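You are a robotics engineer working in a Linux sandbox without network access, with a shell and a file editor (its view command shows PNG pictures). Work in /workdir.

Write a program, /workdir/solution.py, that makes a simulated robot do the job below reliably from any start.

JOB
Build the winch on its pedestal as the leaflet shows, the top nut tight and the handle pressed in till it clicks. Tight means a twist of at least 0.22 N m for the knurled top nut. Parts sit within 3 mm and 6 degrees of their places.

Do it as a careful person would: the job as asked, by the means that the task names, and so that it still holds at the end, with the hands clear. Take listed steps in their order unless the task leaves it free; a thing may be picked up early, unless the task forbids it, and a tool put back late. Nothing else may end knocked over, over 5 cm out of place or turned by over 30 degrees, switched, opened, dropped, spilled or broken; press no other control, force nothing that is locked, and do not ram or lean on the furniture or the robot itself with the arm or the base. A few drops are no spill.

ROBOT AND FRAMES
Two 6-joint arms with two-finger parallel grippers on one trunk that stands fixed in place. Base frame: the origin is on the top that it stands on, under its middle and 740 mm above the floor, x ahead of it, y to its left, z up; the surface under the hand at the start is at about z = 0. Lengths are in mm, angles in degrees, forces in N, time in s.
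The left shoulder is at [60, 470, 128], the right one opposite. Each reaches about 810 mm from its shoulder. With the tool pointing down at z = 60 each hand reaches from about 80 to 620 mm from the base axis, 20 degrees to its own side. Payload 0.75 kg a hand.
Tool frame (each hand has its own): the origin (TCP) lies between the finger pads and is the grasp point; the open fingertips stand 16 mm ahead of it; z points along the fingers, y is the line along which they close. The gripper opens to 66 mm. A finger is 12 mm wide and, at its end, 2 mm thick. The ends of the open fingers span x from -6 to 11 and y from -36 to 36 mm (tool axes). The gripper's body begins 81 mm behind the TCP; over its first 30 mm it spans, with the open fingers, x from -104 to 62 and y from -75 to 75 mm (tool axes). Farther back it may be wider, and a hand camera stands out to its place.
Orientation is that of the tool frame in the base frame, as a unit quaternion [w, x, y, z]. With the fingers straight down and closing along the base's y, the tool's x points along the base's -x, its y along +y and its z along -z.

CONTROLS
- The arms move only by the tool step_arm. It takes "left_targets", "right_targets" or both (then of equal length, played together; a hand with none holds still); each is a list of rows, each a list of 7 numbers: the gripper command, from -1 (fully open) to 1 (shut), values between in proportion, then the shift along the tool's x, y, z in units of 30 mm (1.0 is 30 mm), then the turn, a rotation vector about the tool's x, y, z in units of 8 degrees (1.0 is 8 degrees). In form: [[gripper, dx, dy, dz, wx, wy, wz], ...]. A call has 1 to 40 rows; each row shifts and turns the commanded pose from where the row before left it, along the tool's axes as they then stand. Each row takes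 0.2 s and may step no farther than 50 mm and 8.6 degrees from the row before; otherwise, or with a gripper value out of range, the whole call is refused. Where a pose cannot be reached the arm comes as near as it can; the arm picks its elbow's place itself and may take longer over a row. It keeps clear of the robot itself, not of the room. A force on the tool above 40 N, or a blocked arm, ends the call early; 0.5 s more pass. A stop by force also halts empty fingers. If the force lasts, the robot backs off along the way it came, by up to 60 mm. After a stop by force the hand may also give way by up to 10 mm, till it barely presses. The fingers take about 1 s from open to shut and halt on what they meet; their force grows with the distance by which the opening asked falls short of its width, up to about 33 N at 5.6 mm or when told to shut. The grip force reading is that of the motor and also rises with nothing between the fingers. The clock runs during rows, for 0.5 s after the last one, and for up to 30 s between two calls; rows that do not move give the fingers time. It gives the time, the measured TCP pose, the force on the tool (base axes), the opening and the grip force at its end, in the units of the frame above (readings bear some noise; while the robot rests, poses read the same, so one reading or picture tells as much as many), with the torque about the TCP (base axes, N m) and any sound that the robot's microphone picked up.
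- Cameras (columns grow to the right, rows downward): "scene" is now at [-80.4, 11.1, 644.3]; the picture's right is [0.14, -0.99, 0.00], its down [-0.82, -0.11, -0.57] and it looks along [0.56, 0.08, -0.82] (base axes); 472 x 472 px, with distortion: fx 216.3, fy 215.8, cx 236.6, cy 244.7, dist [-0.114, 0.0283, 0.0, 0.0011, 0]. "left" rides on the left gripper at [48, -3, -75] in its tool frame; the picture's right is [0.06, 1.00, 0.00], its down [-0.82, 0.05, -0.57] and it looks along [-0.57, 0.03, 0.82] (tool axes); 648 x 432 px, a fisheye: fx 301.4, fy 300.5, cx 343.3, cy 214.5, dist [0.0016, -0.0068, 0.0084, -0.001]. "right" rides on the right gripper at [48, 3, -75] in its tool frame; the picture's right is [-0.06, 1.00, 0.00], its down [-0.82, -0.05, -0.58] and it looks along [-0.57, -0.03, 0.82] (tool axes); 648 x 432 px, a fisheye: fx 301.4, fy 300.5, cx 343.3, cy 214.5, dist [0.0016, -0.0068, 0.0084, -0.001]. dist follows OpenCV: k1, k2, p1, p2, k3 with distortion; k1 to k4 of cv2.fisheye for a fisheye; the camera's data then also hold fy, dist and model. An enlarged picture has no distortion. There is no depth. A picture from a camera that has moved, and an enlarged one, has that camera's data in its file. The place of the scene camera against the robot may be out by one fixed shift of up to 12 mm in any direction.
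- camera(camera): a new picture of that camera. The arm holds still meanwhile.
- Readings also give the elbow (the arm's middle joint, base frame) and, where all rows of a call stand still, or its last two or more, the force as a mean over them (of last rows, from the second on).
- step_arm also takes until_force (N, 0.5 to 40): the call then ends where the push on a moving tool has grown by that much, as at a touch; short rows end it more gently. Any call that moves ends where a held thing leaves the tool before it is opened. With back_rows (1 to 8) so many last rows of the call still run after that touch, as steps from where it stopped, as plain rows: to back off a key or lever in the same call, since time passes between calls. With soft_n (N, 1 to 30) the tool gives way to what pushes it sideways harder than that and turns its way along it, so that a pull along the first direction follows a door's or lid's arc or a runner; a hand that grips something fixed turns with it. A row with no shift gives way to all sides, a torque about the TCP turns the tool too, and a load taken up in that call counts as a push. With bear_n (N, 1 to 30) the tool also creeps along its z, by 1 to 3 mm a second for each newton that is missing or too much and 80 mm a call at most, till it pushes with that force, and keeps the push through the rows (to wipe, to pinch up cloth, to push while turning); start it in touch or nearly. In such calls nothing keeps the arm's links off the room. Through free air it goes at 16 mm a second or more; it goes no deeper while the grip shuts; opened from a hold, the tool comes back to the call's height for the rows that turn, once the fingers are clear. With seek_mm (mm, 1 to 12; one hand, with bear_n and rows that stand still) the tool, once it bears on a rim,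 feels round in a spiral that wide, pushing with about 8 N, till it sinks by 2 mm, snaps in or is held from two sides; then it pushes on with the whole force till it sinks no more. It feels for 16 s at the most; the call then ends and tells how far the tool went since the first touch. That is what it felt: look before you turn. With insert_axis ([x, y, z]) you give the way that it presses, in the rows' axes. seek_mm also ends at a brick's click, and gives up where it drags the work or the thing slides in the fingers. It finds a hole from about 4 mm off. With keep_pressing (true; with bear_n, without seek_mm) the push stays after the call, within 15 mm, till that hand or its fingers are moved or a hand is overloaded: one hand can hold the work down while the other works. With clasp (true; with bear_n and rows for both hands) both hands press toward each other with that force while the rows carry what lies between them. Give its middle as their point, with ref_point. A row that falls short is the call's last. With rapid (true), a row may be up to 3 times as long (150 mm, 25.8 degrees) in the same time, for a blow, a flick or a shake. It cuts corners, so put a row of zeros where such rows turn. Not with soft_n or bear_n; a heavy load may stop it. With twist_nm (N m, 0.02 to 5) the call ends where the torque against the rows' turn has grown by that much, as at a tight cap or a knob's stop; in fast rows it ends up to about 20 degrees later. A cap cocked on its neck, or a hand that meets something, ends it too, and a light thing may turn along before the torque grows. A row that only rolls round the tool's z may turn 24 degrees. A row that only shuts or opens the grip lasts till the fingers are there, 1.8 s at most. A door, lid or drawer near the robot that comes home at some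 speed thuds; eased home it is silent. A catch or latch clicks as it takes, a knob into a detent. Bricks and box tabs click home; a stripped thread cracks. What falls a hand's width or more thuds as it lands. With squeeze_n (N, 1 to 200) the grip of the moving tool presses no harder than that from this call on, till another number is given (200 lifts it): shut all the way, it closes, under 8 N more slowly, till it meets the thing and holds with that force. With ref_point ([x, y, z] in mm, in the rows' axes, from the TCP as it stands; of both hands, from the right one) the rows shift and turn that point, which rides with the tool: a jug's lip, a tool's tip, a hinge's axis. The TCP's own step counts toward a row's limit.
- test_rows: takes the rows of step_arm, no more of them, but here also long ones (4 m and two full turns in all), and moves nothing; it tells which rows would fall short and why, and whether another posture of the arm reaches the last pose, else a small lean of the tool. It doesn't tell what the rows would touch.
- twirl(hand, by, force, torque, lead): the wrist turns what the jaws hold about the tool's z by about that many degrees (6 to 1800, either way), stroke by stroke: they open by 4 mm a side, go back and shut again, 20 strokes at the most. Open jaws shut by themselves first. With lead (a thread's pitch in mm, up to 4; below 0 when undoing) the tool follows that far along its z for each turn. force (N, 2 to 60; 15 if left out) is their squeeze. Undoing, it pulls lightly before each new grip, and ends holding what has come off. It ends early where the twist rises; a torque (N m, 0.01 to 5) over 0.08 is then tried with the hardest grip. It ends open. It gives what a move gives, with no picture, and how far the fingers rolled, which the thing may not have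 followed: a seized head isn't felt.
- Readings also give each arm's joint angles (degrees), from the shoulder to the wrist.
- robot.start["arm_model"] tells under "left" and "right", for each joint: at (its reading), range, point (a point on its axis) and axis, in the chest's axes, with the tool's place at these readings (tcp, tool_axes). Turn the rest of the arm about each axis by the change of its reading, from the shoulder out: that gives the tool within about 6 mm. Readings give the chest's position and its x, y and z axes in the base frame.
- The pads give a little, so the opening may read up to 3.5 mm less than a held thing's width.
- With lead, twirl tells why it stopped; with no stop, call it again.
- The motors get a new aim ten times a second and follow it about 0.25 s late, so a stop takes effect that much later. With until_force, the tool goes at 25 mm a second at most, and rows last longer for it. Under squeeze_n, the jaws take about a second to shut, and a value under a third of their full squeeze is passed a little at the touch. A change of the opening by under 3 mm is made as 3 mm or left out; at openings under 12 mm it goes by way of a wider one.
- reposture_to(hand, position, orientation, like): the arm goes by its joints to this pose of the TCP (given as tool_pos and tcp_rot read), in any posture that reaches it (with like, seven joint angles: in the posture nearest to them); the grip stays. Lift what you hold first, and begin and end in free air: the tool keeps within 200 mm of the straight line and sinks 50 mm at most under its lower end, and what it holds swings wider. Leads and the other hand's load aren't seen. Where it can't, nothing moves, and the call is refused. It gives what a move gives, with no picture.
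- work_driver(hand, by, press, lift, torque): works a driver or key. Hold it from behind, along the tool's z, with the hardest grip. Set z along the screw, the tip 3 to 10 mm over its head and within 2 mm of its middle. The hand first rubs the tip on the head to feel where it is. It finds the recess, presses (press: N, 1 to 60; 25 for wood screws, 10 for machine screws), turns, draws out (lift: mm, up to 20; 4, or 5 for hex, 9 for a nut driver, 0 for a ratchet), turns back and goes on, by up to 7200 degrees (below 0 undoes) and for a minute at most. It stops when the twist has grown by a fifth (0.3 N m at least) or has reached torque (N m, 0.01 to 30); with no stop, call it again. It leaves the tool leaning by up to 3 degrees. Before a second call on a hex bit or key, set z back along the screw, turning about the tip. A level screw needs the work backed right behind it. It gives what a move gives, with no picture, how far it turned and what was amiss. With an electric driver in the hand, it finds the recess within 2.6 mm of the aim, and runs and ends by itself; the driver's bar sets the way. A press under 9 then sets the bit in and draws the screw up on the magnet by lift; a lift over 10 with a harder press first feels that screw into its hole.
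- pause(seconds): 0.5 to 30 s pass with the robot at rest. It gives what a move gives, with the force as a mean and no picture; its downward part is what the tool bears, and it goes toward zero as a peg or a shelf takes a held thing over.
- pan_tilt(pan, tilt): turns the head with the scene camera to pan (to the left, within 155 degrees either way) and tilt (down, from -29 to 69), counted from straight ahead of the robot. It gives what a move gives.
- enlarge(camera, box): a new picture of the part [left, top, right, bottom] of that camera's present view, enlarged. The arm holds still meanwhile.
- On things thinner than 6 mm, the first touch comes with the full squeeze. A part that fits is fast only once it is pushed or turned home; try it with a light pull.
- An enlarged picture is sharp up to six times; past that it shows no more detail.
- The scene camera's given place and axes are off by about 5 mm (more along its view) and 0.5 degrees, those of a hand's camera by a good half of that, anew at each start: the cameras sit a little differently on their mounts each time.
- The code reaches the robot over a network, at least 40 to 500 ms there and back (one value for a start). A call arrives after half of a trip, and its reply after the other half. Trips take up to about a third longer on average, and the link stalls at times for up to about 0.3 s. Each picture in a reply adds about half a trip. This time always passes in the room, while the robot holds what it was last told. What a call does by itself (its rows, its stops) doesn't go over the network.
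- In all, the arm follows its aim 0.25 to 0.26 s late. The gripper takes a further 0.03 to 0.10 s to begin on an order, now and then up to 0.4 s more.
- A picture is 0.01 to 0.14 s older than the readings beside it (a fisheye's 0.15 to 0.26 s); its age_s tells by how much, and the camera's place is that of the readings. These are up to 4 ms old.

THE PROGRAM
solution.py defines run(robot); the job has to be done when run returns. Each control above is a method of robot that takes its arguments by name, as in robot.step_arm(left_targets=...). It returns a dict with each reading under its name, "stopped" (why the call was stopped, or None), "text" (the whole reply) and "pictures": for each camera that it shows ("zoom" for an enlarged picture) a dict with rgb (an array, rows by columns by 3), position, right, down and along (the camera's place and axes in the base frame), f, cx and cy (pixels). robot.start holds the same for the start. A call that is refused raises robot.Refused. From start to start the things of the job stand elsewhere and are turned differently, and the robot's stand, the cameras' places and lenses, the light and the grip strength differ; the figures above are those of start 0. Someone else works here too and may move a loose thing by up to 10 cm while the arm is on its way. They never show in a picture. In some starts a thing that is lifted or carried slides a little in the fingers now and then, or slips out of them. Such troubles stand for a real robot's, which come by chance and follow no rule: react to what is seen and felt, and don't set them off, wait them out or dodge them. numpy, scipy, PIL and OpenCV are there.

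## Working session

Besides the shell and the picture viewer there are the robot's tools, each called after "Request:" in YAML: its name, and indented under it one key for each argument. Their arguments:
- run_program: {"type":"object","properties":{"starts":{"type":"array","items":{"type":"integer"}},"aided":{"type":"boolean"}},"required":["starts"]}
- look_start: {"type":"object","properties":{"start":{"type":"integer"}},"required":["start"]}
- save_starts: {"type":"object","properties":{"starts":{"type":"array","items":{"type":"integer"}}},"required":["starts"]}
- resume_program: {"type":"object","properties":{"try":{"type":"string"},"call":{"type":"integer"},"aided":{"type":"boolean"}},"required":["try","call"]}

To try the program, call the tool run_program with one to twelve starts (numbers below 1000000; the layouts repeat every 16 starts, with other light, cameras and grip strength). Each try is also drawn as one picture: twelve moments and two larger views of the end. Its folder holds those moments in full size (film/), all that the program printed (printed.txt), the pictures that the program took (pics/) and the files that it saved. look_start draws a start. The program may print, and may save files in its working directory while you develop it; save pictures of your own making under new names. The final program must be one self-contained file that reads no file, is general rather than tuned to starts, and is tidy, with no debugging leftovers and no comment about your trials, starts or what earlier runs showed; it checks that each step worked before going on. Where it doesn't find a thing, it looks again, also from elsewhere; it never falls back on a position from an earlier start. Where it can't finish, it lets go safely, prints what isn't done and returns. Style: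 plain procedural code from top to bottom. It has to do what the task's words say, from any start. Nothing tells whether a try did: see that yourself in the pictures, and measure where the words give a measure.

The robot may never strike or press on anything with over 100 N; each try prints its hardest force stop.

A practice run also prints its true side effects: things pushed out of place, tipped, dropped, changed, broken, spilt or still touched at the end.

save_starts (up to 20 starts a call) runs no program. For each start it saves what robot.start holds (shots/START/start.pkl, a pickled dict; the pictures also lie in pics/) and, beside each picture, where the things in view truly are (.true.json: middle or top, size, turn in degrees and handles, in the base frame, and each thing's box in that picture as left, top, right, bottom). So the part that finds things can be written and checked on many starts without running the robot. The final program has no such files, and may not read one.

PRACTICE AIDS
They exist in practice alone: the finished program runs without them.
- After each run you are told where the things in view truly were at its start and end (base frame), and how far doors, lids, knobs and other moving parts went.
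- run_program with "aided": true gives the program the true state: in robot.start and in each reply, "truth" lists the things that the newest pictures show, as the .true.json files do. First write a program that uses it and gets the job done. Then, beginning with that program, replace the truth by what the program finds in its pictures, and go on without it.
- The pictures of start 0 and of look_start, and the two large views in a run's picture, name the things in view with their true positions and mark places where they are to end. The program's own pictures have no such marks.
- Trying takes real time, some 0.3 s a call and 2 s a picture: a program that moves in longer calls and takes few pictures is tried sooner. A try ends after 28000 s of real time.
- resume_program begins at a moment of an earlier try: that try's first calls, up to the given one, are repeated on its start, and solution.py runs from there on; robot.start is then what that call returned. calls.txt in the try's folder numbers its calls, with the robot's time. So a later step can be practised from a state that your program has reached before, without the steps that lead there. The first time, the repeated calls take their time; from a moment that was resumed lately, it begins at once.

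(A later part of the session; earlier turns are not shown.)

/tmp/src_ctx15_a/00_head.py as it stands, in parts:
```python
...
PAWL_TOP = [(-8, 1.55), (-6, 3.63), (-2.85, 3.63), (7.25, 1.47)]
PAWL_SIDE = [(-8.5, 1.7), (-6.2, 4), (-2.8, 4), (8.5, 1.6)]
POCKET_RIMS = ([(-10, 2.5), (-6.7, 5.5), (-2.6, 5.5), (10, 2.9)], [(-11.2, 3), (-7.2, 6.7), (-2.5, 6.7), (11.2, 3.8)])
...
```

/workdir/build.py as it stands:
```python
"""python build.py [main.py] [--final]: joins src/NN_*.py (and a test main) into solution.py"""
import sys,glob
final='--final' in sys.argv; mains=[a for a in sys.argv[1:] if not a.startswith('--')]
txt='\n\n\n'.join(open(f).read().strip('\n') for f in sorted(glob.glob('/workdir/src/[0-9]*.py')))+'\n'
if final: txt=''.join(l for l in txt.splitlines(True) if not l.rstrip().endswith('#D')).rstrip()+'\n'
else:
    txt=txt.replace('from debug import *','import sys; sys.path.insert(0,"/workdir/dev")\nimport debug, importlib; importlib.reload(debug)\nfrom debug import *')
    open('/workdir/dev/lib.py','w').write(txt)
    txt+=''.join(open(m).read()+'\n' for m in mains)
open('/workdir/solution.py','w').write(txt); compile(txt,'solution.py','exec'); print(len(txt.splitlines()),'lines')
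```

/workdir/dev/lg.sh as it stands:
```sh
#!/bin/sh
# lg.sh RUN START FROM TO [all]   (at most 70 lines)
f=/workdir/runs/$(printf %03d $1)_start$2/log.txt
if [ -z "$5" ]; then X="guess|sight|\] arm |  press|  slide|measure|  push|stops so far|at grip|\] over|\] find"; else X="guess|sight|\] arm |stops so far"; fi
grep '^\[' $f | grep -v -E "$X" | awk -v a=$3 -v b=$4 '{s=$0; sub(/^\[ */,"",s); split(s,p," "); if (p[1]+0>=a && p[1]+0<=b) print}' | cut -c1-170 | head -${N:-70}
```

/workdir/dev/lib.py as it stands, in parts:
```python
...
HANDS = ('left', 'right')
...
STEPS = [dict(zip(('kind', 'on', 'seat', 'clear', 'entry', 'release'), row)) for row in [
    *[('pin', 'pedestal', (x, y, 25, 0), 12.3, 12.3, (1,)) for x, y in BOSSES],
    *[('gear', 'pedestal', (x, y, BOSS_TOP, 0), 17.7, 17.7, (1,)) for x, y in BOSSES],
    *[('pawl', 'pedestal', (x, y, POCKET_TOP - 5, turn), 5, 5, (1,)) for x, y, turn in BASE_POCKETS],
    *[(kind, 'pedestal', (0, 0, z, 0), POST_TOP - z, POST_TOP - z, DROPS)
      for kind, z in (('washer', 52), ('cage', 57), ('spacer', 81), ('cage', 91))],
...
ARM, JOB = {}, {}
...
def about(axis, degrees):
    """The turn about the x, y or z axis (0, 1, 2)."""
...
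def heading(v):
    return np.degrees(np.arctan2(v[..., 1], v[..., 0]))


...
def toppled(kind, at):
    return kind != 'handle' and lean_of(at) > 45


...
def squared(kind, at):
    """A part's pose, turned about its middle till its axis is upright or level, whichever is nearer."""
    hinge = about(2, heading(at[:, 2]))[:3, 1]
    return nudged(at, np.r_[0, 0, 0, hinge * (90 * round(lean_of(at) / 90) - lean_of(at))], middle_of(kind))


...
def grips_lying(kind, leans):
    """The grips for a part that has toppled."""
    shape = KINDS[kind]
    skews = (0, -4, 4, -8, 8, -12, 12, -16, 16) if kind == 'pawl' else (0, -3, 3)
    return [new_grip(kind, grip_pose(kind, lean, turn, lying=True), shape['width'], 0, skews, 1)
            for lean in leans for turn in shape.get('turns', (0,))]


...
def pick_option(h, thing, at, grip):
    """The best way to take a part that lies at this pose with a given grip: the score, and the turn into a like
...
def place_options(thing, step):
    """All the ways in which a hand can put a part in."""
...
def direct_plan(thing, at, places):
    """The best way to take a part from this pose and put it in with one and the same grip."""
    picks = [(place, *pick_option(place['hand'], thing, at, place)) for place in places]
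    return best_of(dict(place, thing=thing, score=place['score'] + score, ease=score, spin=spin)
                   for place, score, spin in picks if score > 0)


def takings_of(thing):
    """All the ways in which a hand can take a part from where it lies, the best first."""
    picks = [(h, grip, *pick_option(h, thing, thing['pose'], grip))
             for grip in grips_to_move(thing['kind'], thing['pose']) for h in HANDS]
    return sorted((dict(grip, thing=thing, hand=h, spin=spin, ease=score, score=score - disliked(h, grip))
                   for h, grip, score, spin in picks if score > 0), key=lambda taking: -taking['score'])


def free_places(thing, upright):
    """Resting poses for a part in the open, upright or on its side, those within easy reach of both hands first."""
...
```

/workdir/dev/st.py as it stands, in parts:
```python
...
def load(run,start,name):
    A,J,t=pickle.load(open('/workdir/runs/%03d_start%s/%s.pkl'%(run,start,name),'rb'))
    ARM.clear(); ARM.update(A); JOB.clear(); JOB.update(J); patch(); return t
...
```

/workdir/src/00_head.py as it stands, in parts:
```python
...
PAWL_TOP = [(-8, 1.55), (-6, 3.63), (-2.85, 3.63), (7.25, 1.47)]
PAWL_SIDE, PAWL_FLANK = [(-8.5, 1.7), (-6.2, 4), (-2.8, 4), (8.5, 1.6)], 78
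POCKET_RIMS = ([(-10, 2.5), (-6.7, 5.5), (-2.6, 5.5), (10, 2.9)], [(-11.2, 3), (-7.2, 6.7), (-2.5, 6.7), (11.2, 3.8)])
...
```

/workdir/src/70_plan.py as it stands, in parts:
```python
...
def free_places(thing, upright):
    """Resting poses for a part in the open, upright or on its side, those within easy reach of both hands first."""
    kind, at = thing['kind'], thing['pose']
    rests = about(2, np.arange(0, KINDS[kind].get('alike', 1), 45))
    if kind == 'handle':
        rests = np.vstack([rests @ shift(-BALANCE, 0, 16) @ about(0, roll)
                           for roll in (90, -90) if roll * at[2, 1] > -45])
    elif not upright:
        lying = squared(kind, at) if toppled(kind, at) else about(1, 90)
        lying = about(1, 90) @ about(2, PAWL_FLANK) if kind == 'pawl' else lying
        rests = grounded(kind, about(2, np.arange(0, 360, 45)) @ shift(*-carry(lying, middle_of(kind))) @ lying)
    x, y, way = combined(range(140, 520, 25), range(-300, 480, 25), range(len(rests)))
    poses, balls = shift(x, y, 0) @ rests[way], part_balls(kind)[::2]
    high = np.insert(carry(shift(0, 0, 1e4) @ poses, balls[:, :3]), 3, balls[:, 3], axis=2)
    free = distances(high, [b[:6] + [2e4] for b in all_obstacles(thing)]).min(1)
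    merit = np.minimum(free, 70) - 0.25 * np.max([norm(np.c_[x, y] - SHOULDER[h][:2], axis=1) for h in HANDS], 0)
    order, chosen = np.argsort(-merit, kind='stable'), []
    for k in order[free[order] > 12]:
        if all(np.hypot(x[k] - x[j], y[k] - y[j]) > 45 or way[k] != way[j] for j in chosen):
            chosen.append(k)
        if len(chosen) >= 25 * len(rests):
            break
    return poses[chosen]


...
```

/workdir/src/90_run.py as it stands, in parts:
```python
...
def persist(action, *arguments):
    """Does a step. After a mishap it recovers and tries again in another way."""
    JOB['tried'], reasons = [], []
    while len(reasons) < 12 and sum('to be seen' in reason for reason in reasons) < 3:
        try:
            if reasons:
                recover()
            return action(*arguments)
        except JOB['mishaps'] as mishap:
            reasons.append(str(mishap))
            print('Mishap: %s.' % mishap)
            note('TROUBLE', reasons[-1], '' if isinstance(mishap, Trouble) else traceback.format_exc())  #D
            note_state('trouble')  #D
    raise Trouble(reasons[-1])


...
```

Request:
run_program:
  starts: [71,72,73,74,75,76,77,78]
  aided: true

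```text
start 71: the program ran to its end; ended at 2277 s after 1081 calls; force stops 0; side effects: none; picture: runs/053_start71/film.png
truly, at the start (base frame, mm): gear pin middle [156.0, 159.0, 15.0], turned 41.0 degrees; gear middle [450.0, 99.0, 6.0], turned -2.0 degrees; gear pin middle [610.0, -106.0, 15.0], turned -145.0 degrees; gear middle [226.0, -90.0, 6.0], turned -11.0 degrees; pawl middle [225.0, 34.0, 7.0], turned 1.0 degrees; pawl middle [403.0, -213.0, 7.0], turned -146.0 degrees; pawl middle [267.0, 26.0, 7.0], turned -22.0 degrees; pawl middle [311.0, 26.0, 7.0], turned -92.0 degrees; drum washer middle [442.0, -153.0, 15.0], turned -93.0 degrees; roller cage middle [365.0, 13.0, 12.0], turned 90.0 degrees; roller cage middle [174.0, 8.0, 12.0], turned 77.0 degrees; spacer middle [180.0, -280.0, 5.0], turned 28.0 degrees; drum middle [291.0, 387.0, 50.0], turned -74.0 degrees; deep jaw middle [616.0, 509.0, 17.0], turned -87.0 degrees; stripper ring middle [214.0, 258.0, 5.0], turned -62.0 degrees; flat jaw middle [295.0, 568.0, 8.0], turned 94.0 degrees
truly, at the end (base frame, mm): gear pin middle [330.0, 185.0, 40.0], turned 81.0 degrees; gear middle [329.0, 185.0, 43.0], turned 23.0 degrees; pawl middle [356.0, 151.0, 128.0], turned 91.0 degrees; pawl middle [300.0, 128.0, 40.0], turned -39.0 degrees; pawl middle [303.0, 150.0, 128.0], turned -90.0 degrees; pawl middle [359.0, 172.0, 40.0], turned 141.0 degrees; drum washer middle [330.0, 150.0, 54.0], turned 173.0 degrees; roller cage middle [330.0, 150.0, 103.0], turned 118.0 degrees; roller cage middle [330.0, 151.0, 69.0], turned -147.0 degrees; spacer middle [330.0, 150.0, 86.0], turned -127.0 degrees; drum middle [330.0, 151.0, 76.0], turned -90.0 degrees; deep jaw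 middle [330.0, 150.0, 134.0], turned -170.0 degrees; stripper ring middle [330.0, 149.0, 145.0], turned -116.0 degrees; flat jaw middle [329.0, 150.0, 158.0], turned -25.0 degrees; feeder arm middle [313.0, 151.0, 170.0], turned -90.0 degrees; spindle middle [330.0, 150.0, 145.0], turned -45.0 degrees
done 20 real 1224 s troubles []

start 72: the program ran to its end; ended at 2329 s after 1215 calls; force stops 0; side effects: none; picture: runs/053_start72/film.png
truly, at the start (base frame, mm): gear pin middle [434.0, -209.0, 15.0], turned 99.0 degrees; gear middle [335.0, -79.0, 6.0], turned -84.0 degrees; gear pin middle [213.0, -59.0, 15.0], turned -95.0 degrees; gear middle [350.0, -320.0, 6.0], turned 149.0 degrees; pawl middle [314.0, -162.0, 7.0], turned -128.0 degrees; pawl middle [391.0, -234.0, 7.0], turned -166.0 degrees; pawl middle [283.0, 116.0, 7.0], turned -44.0 degrees; pawl middle [450.0, -91.0, 7.0], turned -72.0 degrees; drum washer middle [494.0, -186.0, 14.0], turned -91.0 degrees; roller cage middle [221.0, 97.0, 12.0], turned 148.0 degrees; roller cage middle [245.0, -119.0, 12.0], turned 93.0 degrees; spacer middle [147.0, -177.0, 5.0], turned 114.0 degrees; drum middle [386.0, 292.0, 50.0], turned -98.0 degrees; deep jaw middle [294.0, 515.0, 17.0], turned 79.0 degrees; stripper ring middle [253.0, 195.0, 5.0], turned 82.0 degrees; flat jaw middle [94.0, 272.0, 8.0], turned 87.0 degrees
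truly, at the end (base frame, mm): gear middle [379.0, 136.0, 43.0], turned -135.0 degrees; gear pin middle [380.0, 135.0, 40.0], turned -69.0 degrees; gear middle [380.0, 64.0, 43.0], turned -45.0 degrees; pawl middle [409.0, 122.0, 40.0], turned 141.0 degrees; pawl middle [351.0, 78.0, 40.0], turned -40.0 degrees; pawl middle [407.0, 101.0, 128.0], turned 93.0 degrees; roller cage middle [380.0, 100.0, 103.0], turned 157.0 degrees; roller cage middle [380.0, 100.0, 69.0], turned 150.0 degrees; spacer middle [380.0, 100.0, 86.0], turned -44.0 degrees; drum middle [381.0, 100.0, 76.0], turned 92.0 degrees; deep jaw middle [380.0, 100.0, 134.0], turned 36.0 degrees; stripper ring middle [380.0, 100.0, 145.0], turned -177.0 degrees; flat jaw middle [380.0, 100.0, 158.0], turned 66.0 degrees; feeder arm middle [363.0, 100.0, 170.0], turned -90.0 degrees; spindle middle [380.0, 100.0, 145.0], turned 5.0 degrees; knurled top nut middle [380.0, 100.0, 181.0], turned 146.0 degrees
Mishap: the spacer is not under the hand.
Mishap: the drum does not turn to its place.
done 20 real 1321 s troubles ['777 the spacer is not under the hand', '1414 the drum does not turn to its place']

start 73: the program ran to its end; ended at 2496 s after 1096 calls; force stops 0; side effects: none; picture: runs/053_start73/film.png
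truly, at the start (base frame, mm): gear pin middle [150.0, -329.0, 15.0], turned 145.0 degrees; gear middle [293.0, -71.0, 6.0], turned -67.0 degrees; gear pin middle [236.0, -2.0, 15.0], turned -79.0 degrees; gear middle [88.0, 50.0, 6.0], turned 179.0 degrees; pawl middle [144.0, 47.0, 7.0], turned -3.0 degrees; pawl middle [389.0, 99.0, 7.0], turned -1.0 degrees; pawl middle [175.0, -183.0, 7.0], turned 47.0 degrees; pawl middle [94.0, -111.0, 7.0], turned -178.0 degrees; drum washer middle [395.0, -204.0, 15.0], turned -90.0 degrees; roller cage middle [-2.0, 175.0, 12.0], turned 152.0 degrees; roller cage middle [141.0, 205.0, 12.0], turned -90.0 degrees; spacer middle [202.0, -241.0, 5.0], turned -47.0 degrees; drum middle [299.0, 341.0, 50.0], turned 116.0 degrees; deep jaw middle [376.0, 565.0, 17.0], turned -50.0 degrees; stripper ring middle [147.0, 283.0, 5.0], turned -96.0 degrees; flat jaw middle [18.0, 276.0, 8.0], turned -14.0 degrees
truly, at the end (base frame, mm): gear middle [279.0, 136.0, 43.0], turned -111.0 degrees; gear pin middle [280.0, 135.0, 40.0], turned 149.0 degrees; pawl middle [253.0, 100.0, 128.0], turned -90.0 degrees; drum washer middle [280.0, 100.0, 54.0], turned -168.0 degrees; roller cage middle [280.0, 100.0, 69.0], turned 70.0 degrees; drum middle [279.0, 100.0, 76.0], turned 88.0 degrees; deep jaw middle [280.0, 100.0, 134.0], turned 146.0 degrees; stripper ring middle [281.0, 100.0, 145.0], turned -105.0 degrees; flat jaw middle [280.0, 100.0, 158.0], turned -54.0 degrees; feeder arm middle [263.0, 100.0, 170.0], turned -90.0 degrees; spindle middle [280.0, 100.0, 145.0], turned 169.0 degrees; knurled top nut middle [280.0, 100.0, 181.0], turned 80.0 degrees; lock-in handle middle [282.0, 3.0, 252.0], turned -89.0 degrees
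done 20 real 1298 s troubles []

start 74: the program ran to its end; ended at 2499 s after 1141 calls; force stops 0; side effects: none; picture: runs/053_start74/film.png
truly, at the start (base frame, mm): gear pin middle [574.0, 21.0, 15.0], turned 56.0 degrees; gear middle [103.0, -134.0, 6.0], turned -62.0 degrees; gear middle [201.0, -220.0, 6.0], turned -155.0 degrees; pawl middle [173.0, -144.0, 7.0], turned 62.0 degrees; pawl middle [541.0, 12.0, 7.0], turned 121.0 degrees; pawl middle [243.0, -102.0, 7.0], turned -163.0 degrees; pawl middle [267.0, -152.0, 7.0], turned -20.0 degrees; drum washer middle [495.0, -204.0, 15.0], turned -90.0 degrees; roller cage middle [397.0, -34.0, 12.0], turned 75.0 degrees; roller cage middle [286.0, -40.0, 12.0], turned -14.0 degrees; spacer middle [659.0, -142.0, 5.0], turned -147.0 degrees; drum middle [373.0, 320.0, 50.0], turned -158.0 degrees; deep jaw middle [383.0, 465.0, 17.0], turned -83.0 degrees; stripper ring middle [137.0, 95.0, 5.0], turned 26.0 degrees; flat jaw middle [183.0, 249.0, 8.0], turned -114.0 degrees; feeder arm middle [523.0, -337.0, 5.0], turned 53.0 degrees
truly, at the end (base frame, mm): gear pin middle [380.0, 65.0, 40.0], turned 144.0 degrees; gear middle [379.0, 135.0, 43.0], turned -68.0 degrees; gear middle [380.0, 64.0, 43.0], turned 23.0 degrees; pawl middle [351.0, 78.0, 40.0], turned -39.0 degrees; pawl middle [406.0, 102.0, 128.0], turned 91.0 degrees; pawl middle [409.0, 122.0, 40.0], turned 141.0 degrees; pawl middle [353.0, 101.0, 128.0], turned -89.0 degrees; roller cage middle [380.0, 100.0, 103.0], turned 111.0 degrees; roller cage middle [380.0, 100.0, 69.0], turned 58.0 degrees; drum middle [380.0, 101.0, 76.0], turned 91.0 degrees; deep jaw middle [380.0, 100.0, 134.0],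 turned 162.0 degrees; stripper ring middle [380.0, 101.0, 145.0], turned -110.0 degrees; flat jaw middle [381.0, 100.0, 158.0], turned -135.0 degrees; feeder arm middle [363.0, 100.0, 170.0], turned -90.0 degrees; spindle middle [380.0, 100.0, 145.0], turned 136.0 degrees; knurled top nut middle [380.0, 100.0, 181.0], turned -135.0 degrees
Mishap: the fingers did not shut well on the gear.
Mishap: the gear is not where it was.
done 20 real 1349 s troubles ['429 the fingers did not shut well on the gear', '445 the gear is not where it was']

start 75: the program ran to its end; ended at 2804 s after 1116 calls; force stops 0; side effects: none; picture: runs/053_start75/film.png
truly, at the start (base frame, mm): gear pin middle [594.0, -118.0, 15.0], turned -150.0 degrees; gear middle [355.0, -220.0, 6.0], turned 137.0 degrees; gear pin middle [406.0, -64.0, 15.0], turned -59.0 degrees; gear middle [263.0, -294.0, 6.0], turned -3.0 degrees; pawl middle [231.0, 80.0, 7.0], turned -32.0 degrees; pawl middle [182.0, 296.0, 7.0], turned 172.0 degrees; pawl middle [520.0, -24.0, 7.0], turned 174.0 degrees; pawl middle [240.0, 1.0, 7.0], turned 150.0 degrees; drum washer middle [445.0, -154.0, 15.0], turned -90.0 degrees; roller cage middle [211.0, -137.0, 12.0], turned 18.0 degrees; roller cage middle [79.0, 94.0, 12.0], turned 74.0 degrees; spacer middle [224.0, -64.0, 5.0], turned 78.0 degrees; drum middle [351.0, 353.0, 50.0], turned -94.0 degrees; deep jaw middle [340.0, 576.0, 17.0], turned -44.0 degrees; stripper ring middle [190.0, 219.0, 5.0], turned 150.0 degrees; flat jaw middle [45.0, 238.0, 8.0], turned 116.0 degrees
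truly, at the end (base frame, mm): gear middle [330.0, 115.0, 43.0], turned -22.0 degrees; gear middle [330.0, 184.0, 43.0], turned 22.0 degrees; pawl middle [355.0, 150.0, 128.0], turned 90.0 degrees; pawl middle [360.0, 172.0, 40.0], turned 140.0 degrees; pawl middle [336.0, -26.0, 9.0], turned 0.0 degrees; drum washer middle [330.0, 150.0, 55.0], turned -105.0 degrees; roller cage middle [330.0, 150.0, 69.0], turned -45.0 degrees; roller cage middle [330.0, 150.0, 103.0], turned -135.0 degrees; spacer middle [330.0, 150.0, 86.0], turned 152.0 degrees; drum middle [329.0, 151.0, 76.0], turned -90.0 degrees; deep jaw middle [340.0, 576.0, 17.0], turned -44.0 degrees; stripper ring middle [190.0, 219.0, 5.0], turned 150.0 degrees; flat jaw middle [45.0, 238.0, 8.0], turned 116.0 degrees; feeder arm middle [438.0, -296.0, 5.0], turned -131.0 degrees; spindle middle [445.0, 5.0, 65.0], turned -90.0 degrees; knurled top nut middle [221.0, 429.0, 6.0], turned -173.0 degrees
Mishap: no hand can take the pawl.
Mishap: no hand can take the pawl.
Mishap: no hand can take the pawl.
Mishap: no hand can take the pawl.
Mishap: no hand can take the pawl.
Mishap: no hand can take the pawl.
Mishap: no hand can take the pawl.
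Mishap: no hand can take the pawl.
Mishap: no hand can take the pawl.
Mishap: no hand can take the pawl.
Mishap: no hand can take the pawl.
Mishap: no hand can take the pawl.
Not done: no hand can take the pawl. Still to fit: pawl, deep jaw, ring, flat jaw, feeder, nut, spindle, handle.
done 12 real 4371 s troubles ['1616 no hand can take the pawl', '1682 no hand can take the pawl', '1748 no hand can take the pawl', '1811 no hand can take the pawl', '1875 no hand can take the pawl', '1940 no hand can take the pawl', '2004 no hand can take the pawl', '2068 no hand can take the pawl', '2235 no hand can take the pawl', '2425 no hand can take the pawl', '2604 no hand can take the pawl', '2768 no hand can take the pawl']

start 76: the program ran to its end; ended at 3001 s after 1370 calls; force stops 0; side effects: none; picture: runs/053_start76/film.png
truly, at the start (base frame, mm): gear pin middle [212.0, -218.0, 15.0], turned 6.0 degrees; gear middle [205.0, -91.0, 6.0], turned -28.0 degrees; gear pin middle [506.0, 216.0, 15.0], turned 131.0 degrees; gear middle [148.0, -322.0, 6.0], turned 106.0 degrees; pawl middle [478.0, 125.0, 7.0], turned 125.0 degrees; pawl middle [386.0, -65.0, 7.0], turned 148.0 degrees; pawl middle [373.0, -150.0, 7.0], turned 149.0 degrees; pawl middle [527.0, -183.0, 7.0], turned -75.0 degrees; drum washer middle [445.0, -204.0, 15.0], turned -90.0 degrees; roller cage middle [273.0, -52.0, 12.0], turned 149.0 degrees; roller cage middle [192.0, 9.0, 12.0], turned -82.0 degrees; spacer middle [333.0, -226.0, 5.0], turned -80.0 degrees; drum middle [350.0, 246.0, 50.0], turned 125.0 degrees; deep jaw middle [258.0, 430.0, 17.0], turned -91.0 degrees; stripper ring middle [145.0, 157.0, 5.0], turned 158.0 degrees; flat jaw middle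 [189.0, 583.0, 8.0], turned -49.0 degrees
truly, at the end (base frame, mm): gear pin middle [330.0, 66.0, 40.0], turned -167.0 degrees; gear middle [329.0, 135.0, 43.0], turned -45.0 degrees; gear pin middle [329.0, 135.0, 40.0], turned -66.0 degrees; gear middle [330.0, 66.0, 43.0], turned -90.0 degrees; pawl middle [300.0, 79.0, 40.0], turned -39.0 degrees; pawl middle [303.0, 100.0, 128.0], turned -91.0 degrees; pawl middle [360.0, 122.0, 40.0], turned 141.0 degrees; roller cage middle [330.0, 100.0, 103.0], turned 63.0 degrees; roller cage middle [330.0, 100.0, 69.0], turned -117.0 degrees; spacer middle [330.0, 100.0, 86.0], turned -107.0 degrees; drum middle [330.0, 99.0, 76.0], turned 88.0 degrees; deep jaw middle [331.0, 100.0, 134.0], turned 22.0 degrees; stripper ring middle [331.0, 99.0, 145.0], turned 147.0 degrees; flat jaw middle [330.0, 100.0, 158.0], turned 147.0 degrees; feeder arm middle [313.0, 100.0, 170.0], turned -90.0 degrees; spindle middle [330.0, 100.0, 145.0], turned -119.0 degrees
Mishap: the gear slipped out.
Mishap: the pawl is not where it was.
Mishap: the pawl slipped out.
done 20 real 1589 s troubles ['531 the gear slipped out', '760 the pawl is not where it was', '1776 the pawl slipped out']

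start 77: the program ran to its end; ended at 3041 s after 1371 calls; force stops 0; side effects: none; picture: runs/053_start77/film.png
truly, at the start (base frame, mm): gear pin middle [508.0, -152.0, 15.0], turned -169.0 degrees; gear middle [317.0, -79.0, 6.0], turned 126.0 degrees; gear pin middle [440.0, -31.0, 15.0], turned 2.0 degrees; gear middle [216.0, -279.0, 6.0], turned -65.0 degrees; pawl middle [224.0, -232.0, 7.0], turned -37.0 degrees; pawl middle [216.0, -4.0, 7.0], turned -52.0 degrees; pawl middle [145.0, -237.0, 7.0], turned -59.0 degrees; pawl middle [170.0, -332.0, 7.0], turned 167.0 degrees; drum washer middle [443.0, -257.0, 15.0], turned -90.0 degrees; roller cage middle [133.0, -8.0, 12.0], turned -158.0 degrees; roller cage middle [360.0, -305.0, 12.0], turned 170.0 degrees; spacer middle [541.0, -321.0, 5.0], turned 173.0 degrees; drum middle [309.0, 367.0, 50.0], turned 7.0 degrees; deep jaw middle [543.0, 385.0, 17.0], turned -179.0 degrees; stripper ring middle [331.0, 239.0, 5.0], turned 159.0 degrees; flat jaw middle [34.0, 268.0, 8.0], turned 54.0 degrees
truly, at the end (base frame, mm): gear middle [329.0, 85.0, 43.0], turned 67.0 degrees; gear pin middle [330.0, 85.0, 40.0], turned -34.0 degrees; gear middle [331.0, 15.0, 43.0], turned 135.0 degrees; pawl middle [304.0, 51.0, 128.0], turned -92.0 degrees; pawl middle [357.0, 48.0, 128.0], turned 86.0 degrees; pawl middle [359.0, 72.0, 40.0], turned 140.0 degrees; pawl middle [301.0, 28.0, 40.0], turned -39.0 degrees; drum washer middle [330.0, 50.0, 54.0], turned -136.0 degrees; roller cage middle [330.0, 50.0, 103.0], turned -95.0 degrees; roller cage middle [330.0, 50.0, 69.0], turned -147.0 degrees; drum middle [330.0, 49.0, 76.0], turned 87.0 degrees; deep jaw middle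 [330.0, 51.0, 134.0], turned 16.0 degrees; stripper ring middle [330.0, 50.0, 145.0], turned -66.0 degrees; flat jaw middle [330.0, 50.0, 158.0], turned 43.0 degrees; feeder arm middle [312.0, 50.0, 170.0], turned -90.0 degrees; spindle middle [330.0, 50.0, 145.0], turned -91.0 degrees
Mishap: the spacer slipped out.
Mishap: the cage is not where it was.
done 20 real 1696 s troubles ['1088 the spacer slipped out', '1276 the cage is not where it was']

start 78: the program ran to its end; ended at 2748 s after 1438 calls; force stops 1, the hardest at 41 N; side effects: none; picture: runs/053_start78/film.png
truly, at the start (base frame, mm): gear pin middle [501.0, 93.0, 4.0], turned 170.0 degrees; gear middle [527.0, -77.0, 6.0], turned -149.0 degrees; gear pin middle [273.0, -8.0, 15.0], turned -23.0 degrees; gear middle [274.0, -267.0, 6.0], turned 58.0 degrees; pawl middle [284.0, -454.0, 7.0], turned 63.0 degrees; pawl middle [346.0, -167.0, 7.0], turned -90.0 degrees; pawl middle [405.0, -245.0, 7.0], turned 23.0 degrees; pawl middle [115.0, -70.0, 7.0], turned -101.0 degrees; drum washer middle [495.0, -304.0, 15.0], turned -90.0 degrees; roller cage middle [218.0, -39.0, 12.0], turned 169.0 degrees; roller cage middle [363.0, -455.0, 12.0], turned -42.0 degrees; spacer middle [275.0, -135.0, 5.0], turned 104.0 degrees; drum middle [364.0, 193.0, 50.0], turned -80.0 degrees; deep jaw middle [326.0, 346.0, 17.0], turned -84.0 degrees; stripper ring middle [85.0, 175.0, 5.0], turned 173.0 degrees; flat jaw middle [184.0, 338.0, 8.0], turned -104.0 degrees
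truly, at the end (base frame, mm): gear pin middle [380.0, -35.0, 40.0], turned -58.0 degrees; gear middle [380.0, -36.0, 43.0], turned -89.0 degrees; drum middle [380.0, -1.0, 76.0], turned -90.0 degrees; deep jaw middle [380.0, 0.0, 134.0], turned 126.0 degrees; stripper ring middle [380.0, 0.0, 145.0], turned 76.0 degrees; flat jaw middle [380.0, 0.0, 158.0], turned 105.0 degrees; feeder arm middle [363.0, 0.0, 170.0], turned -90.0 degrees; spindle middle [380.0, 0.0, 145.0], turned -58.0 degrees; knurled top nut middle [380.0, 0.0, 181.0], turned -87.0 degrees; lock-in handle middle [378.0, -97.0, 252.0], turned -91.0 degrees
Mishap: the cage is not where it was.
Mishap: the cage slipped out.
Mishap: the nut slipped out.
Mishap: the nut slipped out.
Mishap: no clear way for the left arm.
Mishap: the spindle is not where it was.
done 20 real 1500 s troubles ['1054 the cage is not where it was', '1092 the cage slipped out', '1826 the nut slipped out', '1881 the nut slipped out', '2320 no clear way for the left arm', '2368 the spindle is not where it was']
```

```bash
cd /workdir; awk 'NR%8==1' /tmp/mem.txt | head -14; grep -h HARNESS runs/053_start7[57]/log.txt; N=45 dev/lg.sh 53 75 1540 1760; ls runs/053_start75/*.pkl | tail -14 | tr '\n' ' '
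```

```text
16:09:58 433 3550 1.35 1
16:13:59 2920 1064 9.45 33
16:17:59 3195 789 3.34 33
16:21:59 3254 730 2.42 33
16:25:59 3297 687 2.98 33
16:30:00 3324 660 3.70 33
16:34:00 1813 2171 1.67 17
16:38:01 1060 2924 1.31 9
16:42:01 809 3175 0.88 5
16:46:01 814 3170 0.86 5
16:50:01 816 3168 0.90 5
16:54:01 817 3167 0.96 5
16:58:01 818 3166 0.87 5
17:02:02 815 3169 0.65 5
[ 305  309 p82] HARNESS 78 [  0.    -0.     1.   133.07   1.     0.     0.     0.14  -0.     1.     0.     3.33]
[ 381  356 p84] HARNESS 180 [ -0.     1.     0.   340.61  -0.    -0.     1.   -33.98   1.     0.     0.     8.5 ]
[ 420  397 p98] HARNESS found [  0.06  -1.     0.01 340.2   -0.    -0.01  -1.   -19.73   1.     0.06  -0.     8.64]
[ 342  336 p82] HARNESS 78 [ -0.71   0.    -0.71 145.07   0.71   0.    -0.71 -93.73  -0.    -1.    -0.     3.33]
[ 342  449 p82] HARNESS 180 [ -0.71   0.    -0.71 145.07   0.71   0.    -0.71 -93.73  -0.    -1.    -0.     3.33]
[ 402  488 p96] HARNESS found [ -0.69   0.14  -0.71 146.45   0.69  -0.15  -0.7  -93.28  -0.21  -0.98   0.     3.33]
[1542  939 p171] gripped pawl 6.9 28.5 [ 0.37 -1.1   0.7  -0.37 -0.38 -0.19]
[1562  946 p172] PLAN pawl [140.24 123.64   0.  ] left lean 35 score 25.7 {'seat_spin': 0.0, 'release': 1.0} 
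[1569  949 p173] closely pawl 0.82 [-0.43 -1.28  0.97  0.    0.   -1.46]
[1585  953 p174] gripped pawl 15.8 28.6 [ 0.26  0.57 -0.64  0.01 -0.14 -0.03]
[1612  966 p176] in at attempt 0
[1616  968 p177] inspect pawl True [ 1.    0.31 -0.03 -0.   -0.   -0.98]
[1616  968 p177] STATE step12 t=1616.00
[1616 1359 p177] TROUBLE no hand can take the pawl 
[1616 1359 p177] STATE trouble1616 t=1616.00
[1682 1401 p191] pin down pawl [342. -26.   7.] [342.37 -27.23   8.66] lean 89.78 share 0.56
[1682 1594 p191] TROUBLE no hand can take the pawl 
[1682 1594 p191] STATE trouble1682 t=1682.90
[1748 1635 p205] pin down pawl [342. -26.   7.] [341.15 -26.6    8.54] lean 89.72 share 0.63
[1748 1830 p205] TROUBLE no hand can take the pawl 
[1748 1830 p205] STATE trouble1748 t=1748.10
runs/053_start75/trouble2604.pkl runs/053_start75/trouble2768.pkl runs/053_start75/views.pkl runs/053_start75/views_1682.pkl runs/053_start75/views_1748.pkl runs/053_start75/views_1811.pkl runs/053_start75/views_1875.pkl runs/053_start75/views_1940.pkl runs/053_start75/views_2004.pkl runs/053_start75/views_2068.pkl runs/053_start75/views_2235.pkl runs/053_start75/views_2425.pkl runs/053_start75/views_2604.pkl runs/053_start75/views_2768.pkl 
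```

```bash
cd /workdir; grep -E 'PLAN pawl|TROUBLE|gripped pawl|closely pawl|pin down' runs/053_start77/log.txt | cut -c1-170; echo; grep -E 'PLAN pawl|gripped pawl|closely pawl|pin down' runs/053_start75/log.txt | cut -c1-170 | head -24
```

```text
[ 280  310 p80] PLAN pawl [211.91   2.03   0.08] right lean 40 score 27.6 {} [144.95 -95.05]
[ 296  316 p81] closely pawl 0.74 [ 0.01  0.58  0.27 -0.   -0.   -0.51]
[ 312  322 p82] gripped pawl 15.9 27.8 [ 0.1  -0.22  0.55 -0.05 -0.28 -0.26]
[ 402  488 p96] pin down pawl [142. -98.   7.] [141.48 -98.2    3.36] lean 89.76 share 0.58
[ 717  646 p118] PLAN pawl [ 139.91 -228.78    0.08] right lean 0 score 75.9 {} [190. -50.]
[ 734  651 p119] closely pawl 0.9 [ 0.87  0.82  0.94  0.   -0.   -1.45]
[ 750  656 p120] gripped pawl 15.9 28.1 [ 0.26  0.37 -0.14 -0.31  0.    0.21]
[ 772  665 p121] PLAN pawl [189.4  -48.99   0.  ] left lean 35 score 26.3 {'seat_spin': 0.0, 'release': 1.0} 
[ 787  671 p122] closely pawl 0.93 [-1.87  1.7  -0.38 -0.   -0.   -0.18]
[ 821  681 p123] gripped pawl 15.9 28.1 [ 0.69 -0.56  0.24  0.1   0.23 -0.23]
[ 868  706 p126] PLAN pawl [ 163.01 -324.13    0.03] right lean 35 score 25.3 {'seat_spin': 0.0, 'release': 1.0} 
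[ 879  710 p127] closely pawl 0.82 [ 2.05  0.54  1.42 -0.    0.   -1.45]
[ 892  714 p128] gripped pawl 15.9 27.9 [-0.31  0.19 -0.77 -0.02 -0.22 -0.1 ]
[1088  803 p143] TROUBLE the spacer slipped out 
[1121  829 p157] pin down spacer [ 502. -130.    5.] [ 494.06 -135.79    4.5 ] lean 0.0 share 0.58
[1276  893 p167] TROUBLE the cage is not where it was 
[1317  926 p181] pin down cage [190. -22.  12.] [194.98 -21.78  11.5 ] lean 0.0 share 0.74
[1531 1037 p192] PLAN pawl [ 218.37 -224.54    0.05] right lean 0 score 76.9 {} [140.   0.]
[1551 1042 p193] closely pawl 0.83 [1.83 1.01 1.28 0.   0.   0.46]
[1569 1047 p194] gripped pawl 15.9 28.3 [-0.57 -0.84 -0.19  0.02 -0.42  0.17]
[1592 1054 p195] PLAN pawl [139.37   0.15   0.  ] left lean 35 score 27.7 {'seat_spin': 0.0, 'release': 1.0} 
[1605 1058 p196] closely pawl 0.78 [ 0.07  2.29 -0.88  0.   -0.    0.29]
[1618 1062 p197] gripped pawl 15.9 28.2 [ 0.47 -0.85  0.17 -0.01 -0.07  0.18]
[1687 1106 p202] PLAN pawl [146.45 -93.28   3.33] right lean -55 score 53.0 {} [140. -50.]
[1702 1111 p203] closely pawl 0.68 [-0.83  0.69  0.32  0.19 -0.12 -0.1 ]
[1721 1117 p204] gripped pawl 16.0 27.8 [ 1.1  -0.23 -0.46 -0.37  0.15 -0.16]
[1742 1125 p205] PLAN pawl [140.   -48.75   0.  ] left lean -30 score 25.4 {'seat_spin': 0.0, 'release': 1.0} 
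[1754 1130 p206] closely pawl 0.82 [-1.27  1.09 -0.58  0.   -0.    1.02]
[1770 1135 p207] gripped pawl 15.9 27.6 [-0.03  0.09  0.56  0.22 -0.54 -0.16]

[ 249  286 p80] PLAN pawl [245.52  -2.3    0.01] right lean -50 score 24.5 {} [133.   0.]
[ 263  291 p81] closely pawl 0.8 [-0.4   0.74  0.78 -0.   -0.    0.27]
[ 280  298 p82] gripped pawl 15.8 29.1 [-0.34  0.85  0.36 -0.1   0.11 -0.21]
[ 305  329 p82] PLAN pawl [133.07   0.14   3.33] left lean 135 score 13.9 {} [340. -32.]
[ 331  337 p83] closely pawl 0.55 [-0.69  3.89  0.28 -0.14  0.51 -0.52]
[ 355  345 p84] gripped pawl 13.0 29.1 [-0.53  0.2  -1.58 -0.17 -0.15 -0.16]
[ 420  397 p98] pin down pawl [342. -26.   7.] [340.29 -26.73   8.61] lean 90.19 share 0.59
[ 762  564 p123] PLAN pawl [182.18 293.42   0.06] left lean 0 score 76.0 {} [165.  50.]
[ 783  570 p124] closely pawl 0.79 [0.73 1.3  0.63 0.   0.   0.4 ]
[ 795  574 p125] gripped pawl 15.8 29.0 [-0.49  0.3  -0.67 -0.29 -0.18  0.25]
[ 816  586 p126] PLAN pawl [164.99  48.65   0.  ] left lean 35 score 26.4 {'seat_spin': 0.0, 'release': 1.0} 
[ 821  589 p127] closely pawl 0.79 [-0.29 -0.75  1.13 -0.    0.    0.06]
[ 833  594 p128] gripped pawl 15.8 28.8 [-1.01  0.87  0.21  0.13  0.33 -0.  ]
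[ 869  624 p131] PLAN pawl [524.37 -22.35   0.16] right lean 40 score 70.1 {} [190.   0.]
[ 887  629 p132] closely pawl 0.83 [ 0.53  0.16  1.58  0.   -0.   -1.4 ]
[ 904  634 p133] gripped pawl 15.8 29.5 [ 0.51  0.3   0.3  -0.26 -0.41 -0.1 ]
[ 924  644 p134] PLAN pawl [189.74   0.29   0.  ] left lean 35 score 25.4 {'seat_spin': 0.0, 'release': 1.0} 
[ 939  650 p135] closely pawl 0.93 [-2.07  1.29  1.38 -0.    0.    0.25]
[ 963  657 p136] gripped pawl 15.8 29.4 [ 0.07 -0.49 -0.12  0.37 -0.16  0.3 ]
[1508  930 p169] PLAN pawl [236.15  76.38   0.08] left lean -20 score 68.4 {} [140. 125.]
[1529  935 p170] closely pawl 0.72 [-0.75  1.83  1.37 -0.   -0.   -1.18]
[1542  939 p171] gripped pawl 6.9 28.5 [ 0.37 -1.1   0.7  -0.37 -0.38 -0.19]
[1562  946 p172] PLAN pawl [140.24 123.64   0.  ] left lean 35 score 25.7 {'seat_spin': 0.0, 'release': 1.0} 
[1569  949 p173] closely pawl 0.82 [-0.43 -1.28  0.97  0.    0.   -1.46]
```

```bash
cd /workdir; pkill -f 'mem.txt'; cat dev/st.py; python build.py; cat > /tmp/p2.py <<'E'
import time
exec(open('/workdir/dev/st.py').read()); load(53,75,'trouble1616')
kind='pawl'; step=STEPS[12]
t=[t for t in JOB['things'] if t['kind']==kind and t['state']!='built'][0]; t['state']='loose'; print(t['pose'].round(2))
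JOB['margin']=4; JOB['tried']=[]; print('unknown',len(JOB['unknown']),JOB['feared'])
places=place_options(t,step); print('places',[(p['hand'],round(p['score'],1)) for p in places])
T=takings_of(t); print('takings',len(T),[(x['hand'],x['width'],round(x['score'],1),round(x['ease'],1),int(np.degrees(np.arctan2(x['grip'][1,2],x['grip'][0,2])))) for x in T[:30]])
F=free_places(t,False); print(len(F),F[:10,:2,3].round())
righting = [dict(grip, hand=h, score=0) for grip in grips_lying(kind, (50, -50)) for h in HANDS]
t0=time.time()
for at in F[:24]:
    o=direct_plan(t,at,righting)
    print(at[:2,3].round(),int(heading(at[:,2])),'onward',o and round(o['ease'],1),'set',max(pick_option(k['hand'],t,at,k)[0] for k in T).round(1),int(time.time()-t0))
E
OMP_NUM_THREADS=1 timeout 200 python /tmp/p2.py
```

```text
"""exec this, then load(run,start,name): offline planning state"""
import sys,os,glob,pickle; sys.path.insert(0,'/workdir/dev')
os.makedirs('/tmp/off',exist_ok=True); os.chdir('/tmp/off')
import lib; from lib import *
def load(run,start,name):
    A,J,t=pickle.load(open('/workdir/runs/%03d_start%s/%s.pkl'%(run,start,name),'rb'))
    ARM.clear(); ARM.update(A); JOB.clear(); JOB.update(J); patch(); return t
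def patch():
    JOB.setdefault('margin',4); JOB.setdefault('mishaps',(Trouble,))
    for k in('feared','absent','tried'): JOB.setdefault(k,[])
    for t in JOB['things']:
        t['step']=next((s for s in STEPS if s==t.get('step')),None)
def things(kind): return [t for t in JOB['things'] if t['kind']==kind]
def plan_picture(extra=(),name='/workdir/v/a.png',s=1.2):
    im=np.full((int(900*s),int(1300*s),3),255,np.uint8)
    P=lambda p:np.c_[(700-p[:,1])*s,(800-p[:,0])*s].astype(np.int32)
    for b in sorted(list(all_obstacles())+list(extra),key=lambda b:b[6]):
        x,y,turn,l,w,r,top=b
        rim=circle(max(r,.1),0,count=24)[:,:3]; rim+=np.sign(rim)*(l,w,0)
        c=int(max(0,230-top*1.1)); q=P(carry(shift(x,y,0)@about(2,turn),rim))
        cv2.fillConvexPoly(im,q,(c,c,255) if any(b is u for u in JOB['unknown']) else (c,c,c)); cv2.polylines(im,[q],True,(0,0,0))
    for t in JOB['things']:
        if t['state']=='loose': cv2.putText(im,t['kind'],tuple(map(int,P(t['pose'][None,:3,3])[0]+(8,-8))),0,0.5,(200,0,0),1,cv2.LINE_AA)
    cv2.imwrite(name,im)
RUNOF={0:40,1:39,2:38,3:38,4:40,5:39,6:40,7:40,8:40,9:40,10:40,11:40,12:41,13:41,14:41,15:41}
def at_step(n,k,keep=None):
    """layout n as it would be before step k; keep: index among things of the part that is to remain loose"""
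    load(RUNOF[n],n,'step00'); JOB['tried']=[]; JOB.setdefault('not there',[])
    for h in HANDS: ARM[h].update(q=PARK_POSTURE.copy(),aim=PARK_POSTURE.copy(),width=66)
    for s in STEPS[:k]:
        t=[t for i,t in enumerate(JOB['things']) if t['kind']==s['kind'] and t['state']=='loose' and i!=keep][0]
        t.update(pose=seat_of(s)@shift(0,0,-6*(s['kind']=='nut')),state='built',step=s)
def views_of(run,n,name='views'):
    V,T=pickle.load(open('/workdir/runs/%03d_start%d/%s.pkl'%(run,n,name),'rb')); return V
2733 lines
[[  0.06  -1.     0.01 340.2 ]
 [ -0.    -0.01  -1.   -19.73]
 [  1.     0.06  -0.     8.64]
 [  0.     0.     0.     1.  ]]
unknown 4 []
places [('left', np.float64(12.0)), ('left', np.float64(11.4)), ('left', np.float64(11.1)), ('left', np.float64(10.7)), ('left', np.float64(10.1))]
takings 48 [('right', 14, np.float64(12.2), np.float64(14.2), 180), ('right', 14, np.float64(11.5), np.float64(13.5), -165), ('right', 14, np.float64(11.5), np.float64(13.5), 165), ('right', 14, np.float64(11.0), np.float64(17.0), 180), ('right', 14, np.float64(10.9), np.float64(16.9), 165), ('right', 14, np.float64(10.9), np.float64(16.9), -165), ('left', 14, np.float64(10.9), np.float64(12.9), -165), ('left', 14, np.float64(10.9), np.float64(12.9), 165), ('right', 14, np.float64(10.4), np.float64(16.4), 180), ('left', 14, np.float64(10.4), np.float64(12.4), 149), ('left', 14, np.float64(10.4), np.float64(12.4), -150), ('right', 14, np.float64(10.4), np.float64(12.4), -150), ('right', 14, np.float64(10.4), np.float64(12.4), 149), ('left', 14, np.float64(10.3), np.float64(16.3), -165), ('left', 14, np.float64(10.3), np.float64(16.3), 165), ('right', 14, np.float64(10.3), np.float64(16.3), 165), ('right', 14, np.float64(10.3), np.float64(16.3), -165), ('left', 14, np.float64(10.0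), np.float64(16.0), -150), ('left', 14, np.float64(10.0), np.float64(16.0), 149), ('right', 14, np.float64(10.0), np.float64(16.0), 149), ('right', 14, np.float64(10.0), np.float64(16.0), -150), ('left', 14, np.float64(9.9), np.float64(11.9), 180), ('right', 14, np.float64(9.9), np.float64(15.9), 180), ('left', 14, np.float64(9.6), np.float64(15.6), -165), ('left', 14, np.float64(9.5), np.float64(15.5), 149), ('left', 14, np.float64(9.5), np.float64(15.5), -150), ('right', 14, np.float64(9.5), np.float64(15.5), 149), ('right', 14, np.float64(9.5), np.float64(15.5), -150), ('left', 14, np.float64(9.5), np.float64(15.5), 165), ('left', 14, np.float64(9.3), np.float64(15.3), 135)]
200 [[135.  55.]
 [133.  75.]
 [145.  70.]
 [145.  80.]
 [140.  82.]
 [135.  70.]
 [140.  68.]
 [147.  75.]
 [347. -25.]
 [345.  -5.]]
[135.  55.] -45 onward 8.5 set -66.7 0
[133.  75.] 0 onward 8.5 set -99.0 0
[145.  70.] 135 onward 8.5 set -99.0 1
[145.  80.] -135 onward 8.5 set -66.7 1
[140.  82.] -90 onward 6.0 set -69.2 1
[135.  70.] 45 onward 8.5 set -66.7 2
[140.  68.] 90 onward 5.3 set -99.0 2
[147.  75.] 180 onward 8.5 set -99.0 3
[347. -25.] 180 onward 8.5 set -66.7 3
[345.  -5.] 135 onward None set -66.7 3
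[135. 105.] -45 onward 8.5 set -66.7 4
[ 195. -105.] 135 onward 8.5 set -66.7 4
[335.  -5.] 45 onward 6.2 set -72.1 4
[340.  -7.] 90 onward 8.0 set -66.7 5
[345. -20.] -135 onward None set -66.7 5
[183. 100.] 0 onward 8.5 set -66.7 6
[ 210. -105.] 45 onward 8.5 set -66.7 6
[ 215. -107.] 90 onward 6.8 set -66.7 6
[345. -55.] 135 onward 8.5 set -66.7 7
[340.   7.] -90 onward 8.3 set -99.0 7
[133. 125.] 0 onward 8.3 set -66.7 7
[135. 120.] 45 onward 8.5 set -70.9 8
[140. 118.] 90 onward 5.4 set -66.7 8
[145. 120.] 135 onward 8.5 set -99.0 8
```

```bash
cd /workdir; python - <<'E'
import sys; sys.path.insert(0,'dev'); from ed import *
sub('src/70_plan.py',"""        lying = squared(kind, at) if toppled(kind, at) else about(1, 90)
        lying = about(1, 90) @ about(2, PAWL_FLANK) if kind == 'pawl' else lying
""","""        lying = squared(kind, at) if toppled(kind, at) and kind != 'pawl' else about(0, 90)
""")
sub('src/00_head.py',"PAWL_SIDE, PAWL_FLANK = [(-8.5, 1.7), (-6.2, 4), (-2.8, 4), (8.5, 1.6)], 78","PAWL_SIDE = [(-8.5, 1.7), (-6.2, 4), (-2.8, 4), (8.5, 1.6)]")
sub('src/90_run.py',"while len(reasons) < 12 and sum('to be seen' in reason for reason in reasons) < 3:","while len(reasons) < 12 and sum('to be seen' in reason or 'can take' in reason for reason in reasons) < 4:")
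E
python build.py; (OMP_NUM_THREADS=1 timeout 100 python /tmp/p2.py | tail -24 | head -10 > /tmp/a1.txt &) ; grep -h -E 'stroke drum|inspect drum|PLAN drum|STATE step1[1-4]|gripped drum|TROUBLE' runs/053_start72/log.txt | cut -c1-130 | sed -n 5,60p; sleep 15; cat /tmp/a1.txt
```

```text
2732 lines
[1021  699 p154] STATE step11 t=1021.90
[1021  699 p154] PLAN drum [377.6  106.99  27.  ] left lean -80 score 23.0 {'angle': 20.0} 
[1041  708 p155] gripped drum 56.1 33.0 [ 0.14 -0.13 -0.02 -0.07 -0.21 -0.22]
[1044  711 p155] stroke drum 20.0 19.85 None [0.  0.7 0.4] [0.06, 0.02, 0.0]
[1053  716 p156] inspect drum True [-0.97  0.28 -1.68 -0.   -0.   -2.28]
[1131  751 p164] STATE step12 t=1131.10
[1183  776 p169] STATE step13 t=1183.60
[1183  776 p169] PLAN drum [377.6  106.99  27.  ] left lean -80 score 26.0 {'angle': -22.516517230289992} 
[1206  785 p170] gripped drum 56.1 33.0 [-0.27 -0.04  0.42  0.57 -0.71  0.08]
[1209  789 p170] stroke drum -22.52 -22.76 None [ 0.2 -1.6 -0.1] [0.05, 0.13, 0.04]
[1218  794 p171] inspect drum True [-0.34 -0.31 -1.37 -0.   -0.   -5.71]
[1218  794 p171] PLAN drum [377.6  106.99  27.  ] left lean -80 score 20.0 {'angle': 5.949704242818541} 
[1235  800 p172] gripped drum 56.4 33.2 [ 0.15  0.58 -0.17 -0.01  0.43 -0.53]
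[1237  801 p172] stroke drum 5.95 5.72 None [0.1 1.  0. ] [-0.01, -0.05, -0.01]
[1246  806 p173] inspect drum True [-0.63 -1.22 -1.71 -0.   -0.   -4.7 ]
[1246  806 p173] PLAN drum [377.6  106.99  27.  ] left lean -80 score 20.0 {'angle': 4.935281731782084} 
[1264  813 p174] gripped drum 56.8 33.0 [ 0.74  0.41 -0.25 -0.32  0.73  0.15]
[1265  814 p174] stroke drum 4.94 4.86 None [-0.1 -0.5 -0.5] [-0.12, -0.03, 0.07]
[1274  819 p175] inspect drum True [-0.48  0.04 -1.8  -0.   -0.    3.04]
[1274  819 p175] PLAN drum [377.6  106.99  27.  ] left lean -80 score 20.0 {'angle': -2.9567304497001032} 
[1290  824 p176] gripped drum 57.1 33.3 [ 0.04 -0.57 -0.15  0.45 -0.49 -0.09]
[1292  826 p176] stroke drum -2.96 -2.68 None [ 0.4  0.7 -1. ] [0.05, -0.1, -0.01]
[1301  830 p177] inspect drum True [-0.13 -0.1  -1.45 -0.   -0.   -4.5 ]
[1301  830 p177] PLAN drum [377.6  106.99  27.  ] left lean -80 score 20.0 {'angle': 4.228656117928722} 
[1322  837 p178] gripped drum 57.1 32.1 [-0.35  0.27  0.81  0.    0.67 -0.42]
[1323  838 p178] stroke drum 4.23 4.14 None [ 0.5 -0.9  1.4] [-0.07, -0.07, -0.04]
[1333  843 p179] inspect drum True [-0.06 -0.03 -1.52  0.   -0.    3.88]
[1333  843 p179] PLAN drum [377.6  106.99  27.  ] left lean -80 score 20.0 {'angle': -3.7892122234644603} 
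[1347  849 p180] gripped drum 57.1 32.6 [-0.67 -0.22 -0.52  0.38 -0.25  0.23]
[1349  851 p180] stroke drum -3.79 -3.83 None [0.7 0.2 0.3] [0.02, 0.09, -0.02]
[1358  857 p181] inspect drum True [-0.21 -1.14 -1.46 -0.   -0.    4.17]
[1358  857 p181] PLAN drum [377.6  106.99  27.  ] left lean -80 score 20.0 {'angle': -4.1236691560805525} 
[1375  863 p182] gripped drum 56.4 33.3 [-0.44  0.51  0.1  -0.06 -0.12  0.19]
[1376  865 p182] stroke drum -4.12 -4.15 None [-0.6  0.   0.1] [0.1, 0.02, -0.02]
[1386  869 p183] inspect drum True [ 0.03 -1.02 -1.56 -0.   -0.    5.42]
[1386  869 p183] PLAN drum [377.6  106.99  27.  ] left lean -80 score 20.0 {'angle': -5.388625914126294} 
[1403  875 p184] gripped drum 57.1 32.7 [ 0.35  0.45 -0.14  0.06 -0.03  0.33]
[1405  877 p184] stroke drum -5.39 -5.12 None [-0.9  0.7 -0.3] [0.05, -0.08, 0.01]
[1414  881 p185] inspect drum True [ 1.02 -0.15 -1.43  0.   -0.   -6.34]
[1414  881 p185] TROUBLE the drum does not turn to its place 
[1419  883 p185] PLAN drum [377.6  106.99  27.  ] left lean -80 score 20.0 {'angle': 6.075670872539206} 
[1432  888 p186] gripped drum 56.1 32.8 [ 0.39  0.16 -0.4   0.01 -0.29 -0.76]
[1434  890 p186] stroke drum 6.08 5.73 None [-1.3  1.   0.3] [0.14, 0.06, -0.03]
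[1443  894 p187] inspect drum True [ 1.   -0.04 -1.55 -0.   -0.    1.28]
[1500  918 p192] STATE step14 t=1500.10
[135.  55.] -45 onward 9.7 set -57.5 0
[140.  82.] -90 onward 6.3 set -57.3 0
[133.  75.] 0 onward 9.7 set -46.3 1
[145.  70.] 135 onward 9.7 set -91.6 1
[145.  80.] -135 onward 9.7 set -60.9 2
[135.  70.] 45 onward 9.7 set 11.1 2
[140.  68.] 90 onward 6.3 set -90.0 2
[147.  75.] 180 onward 9.7 set -56.8 3
[347. -25.] 180 onward 9.7 set 10.8 3
[345.  -5.] 135 onward None set -58.6 3
```

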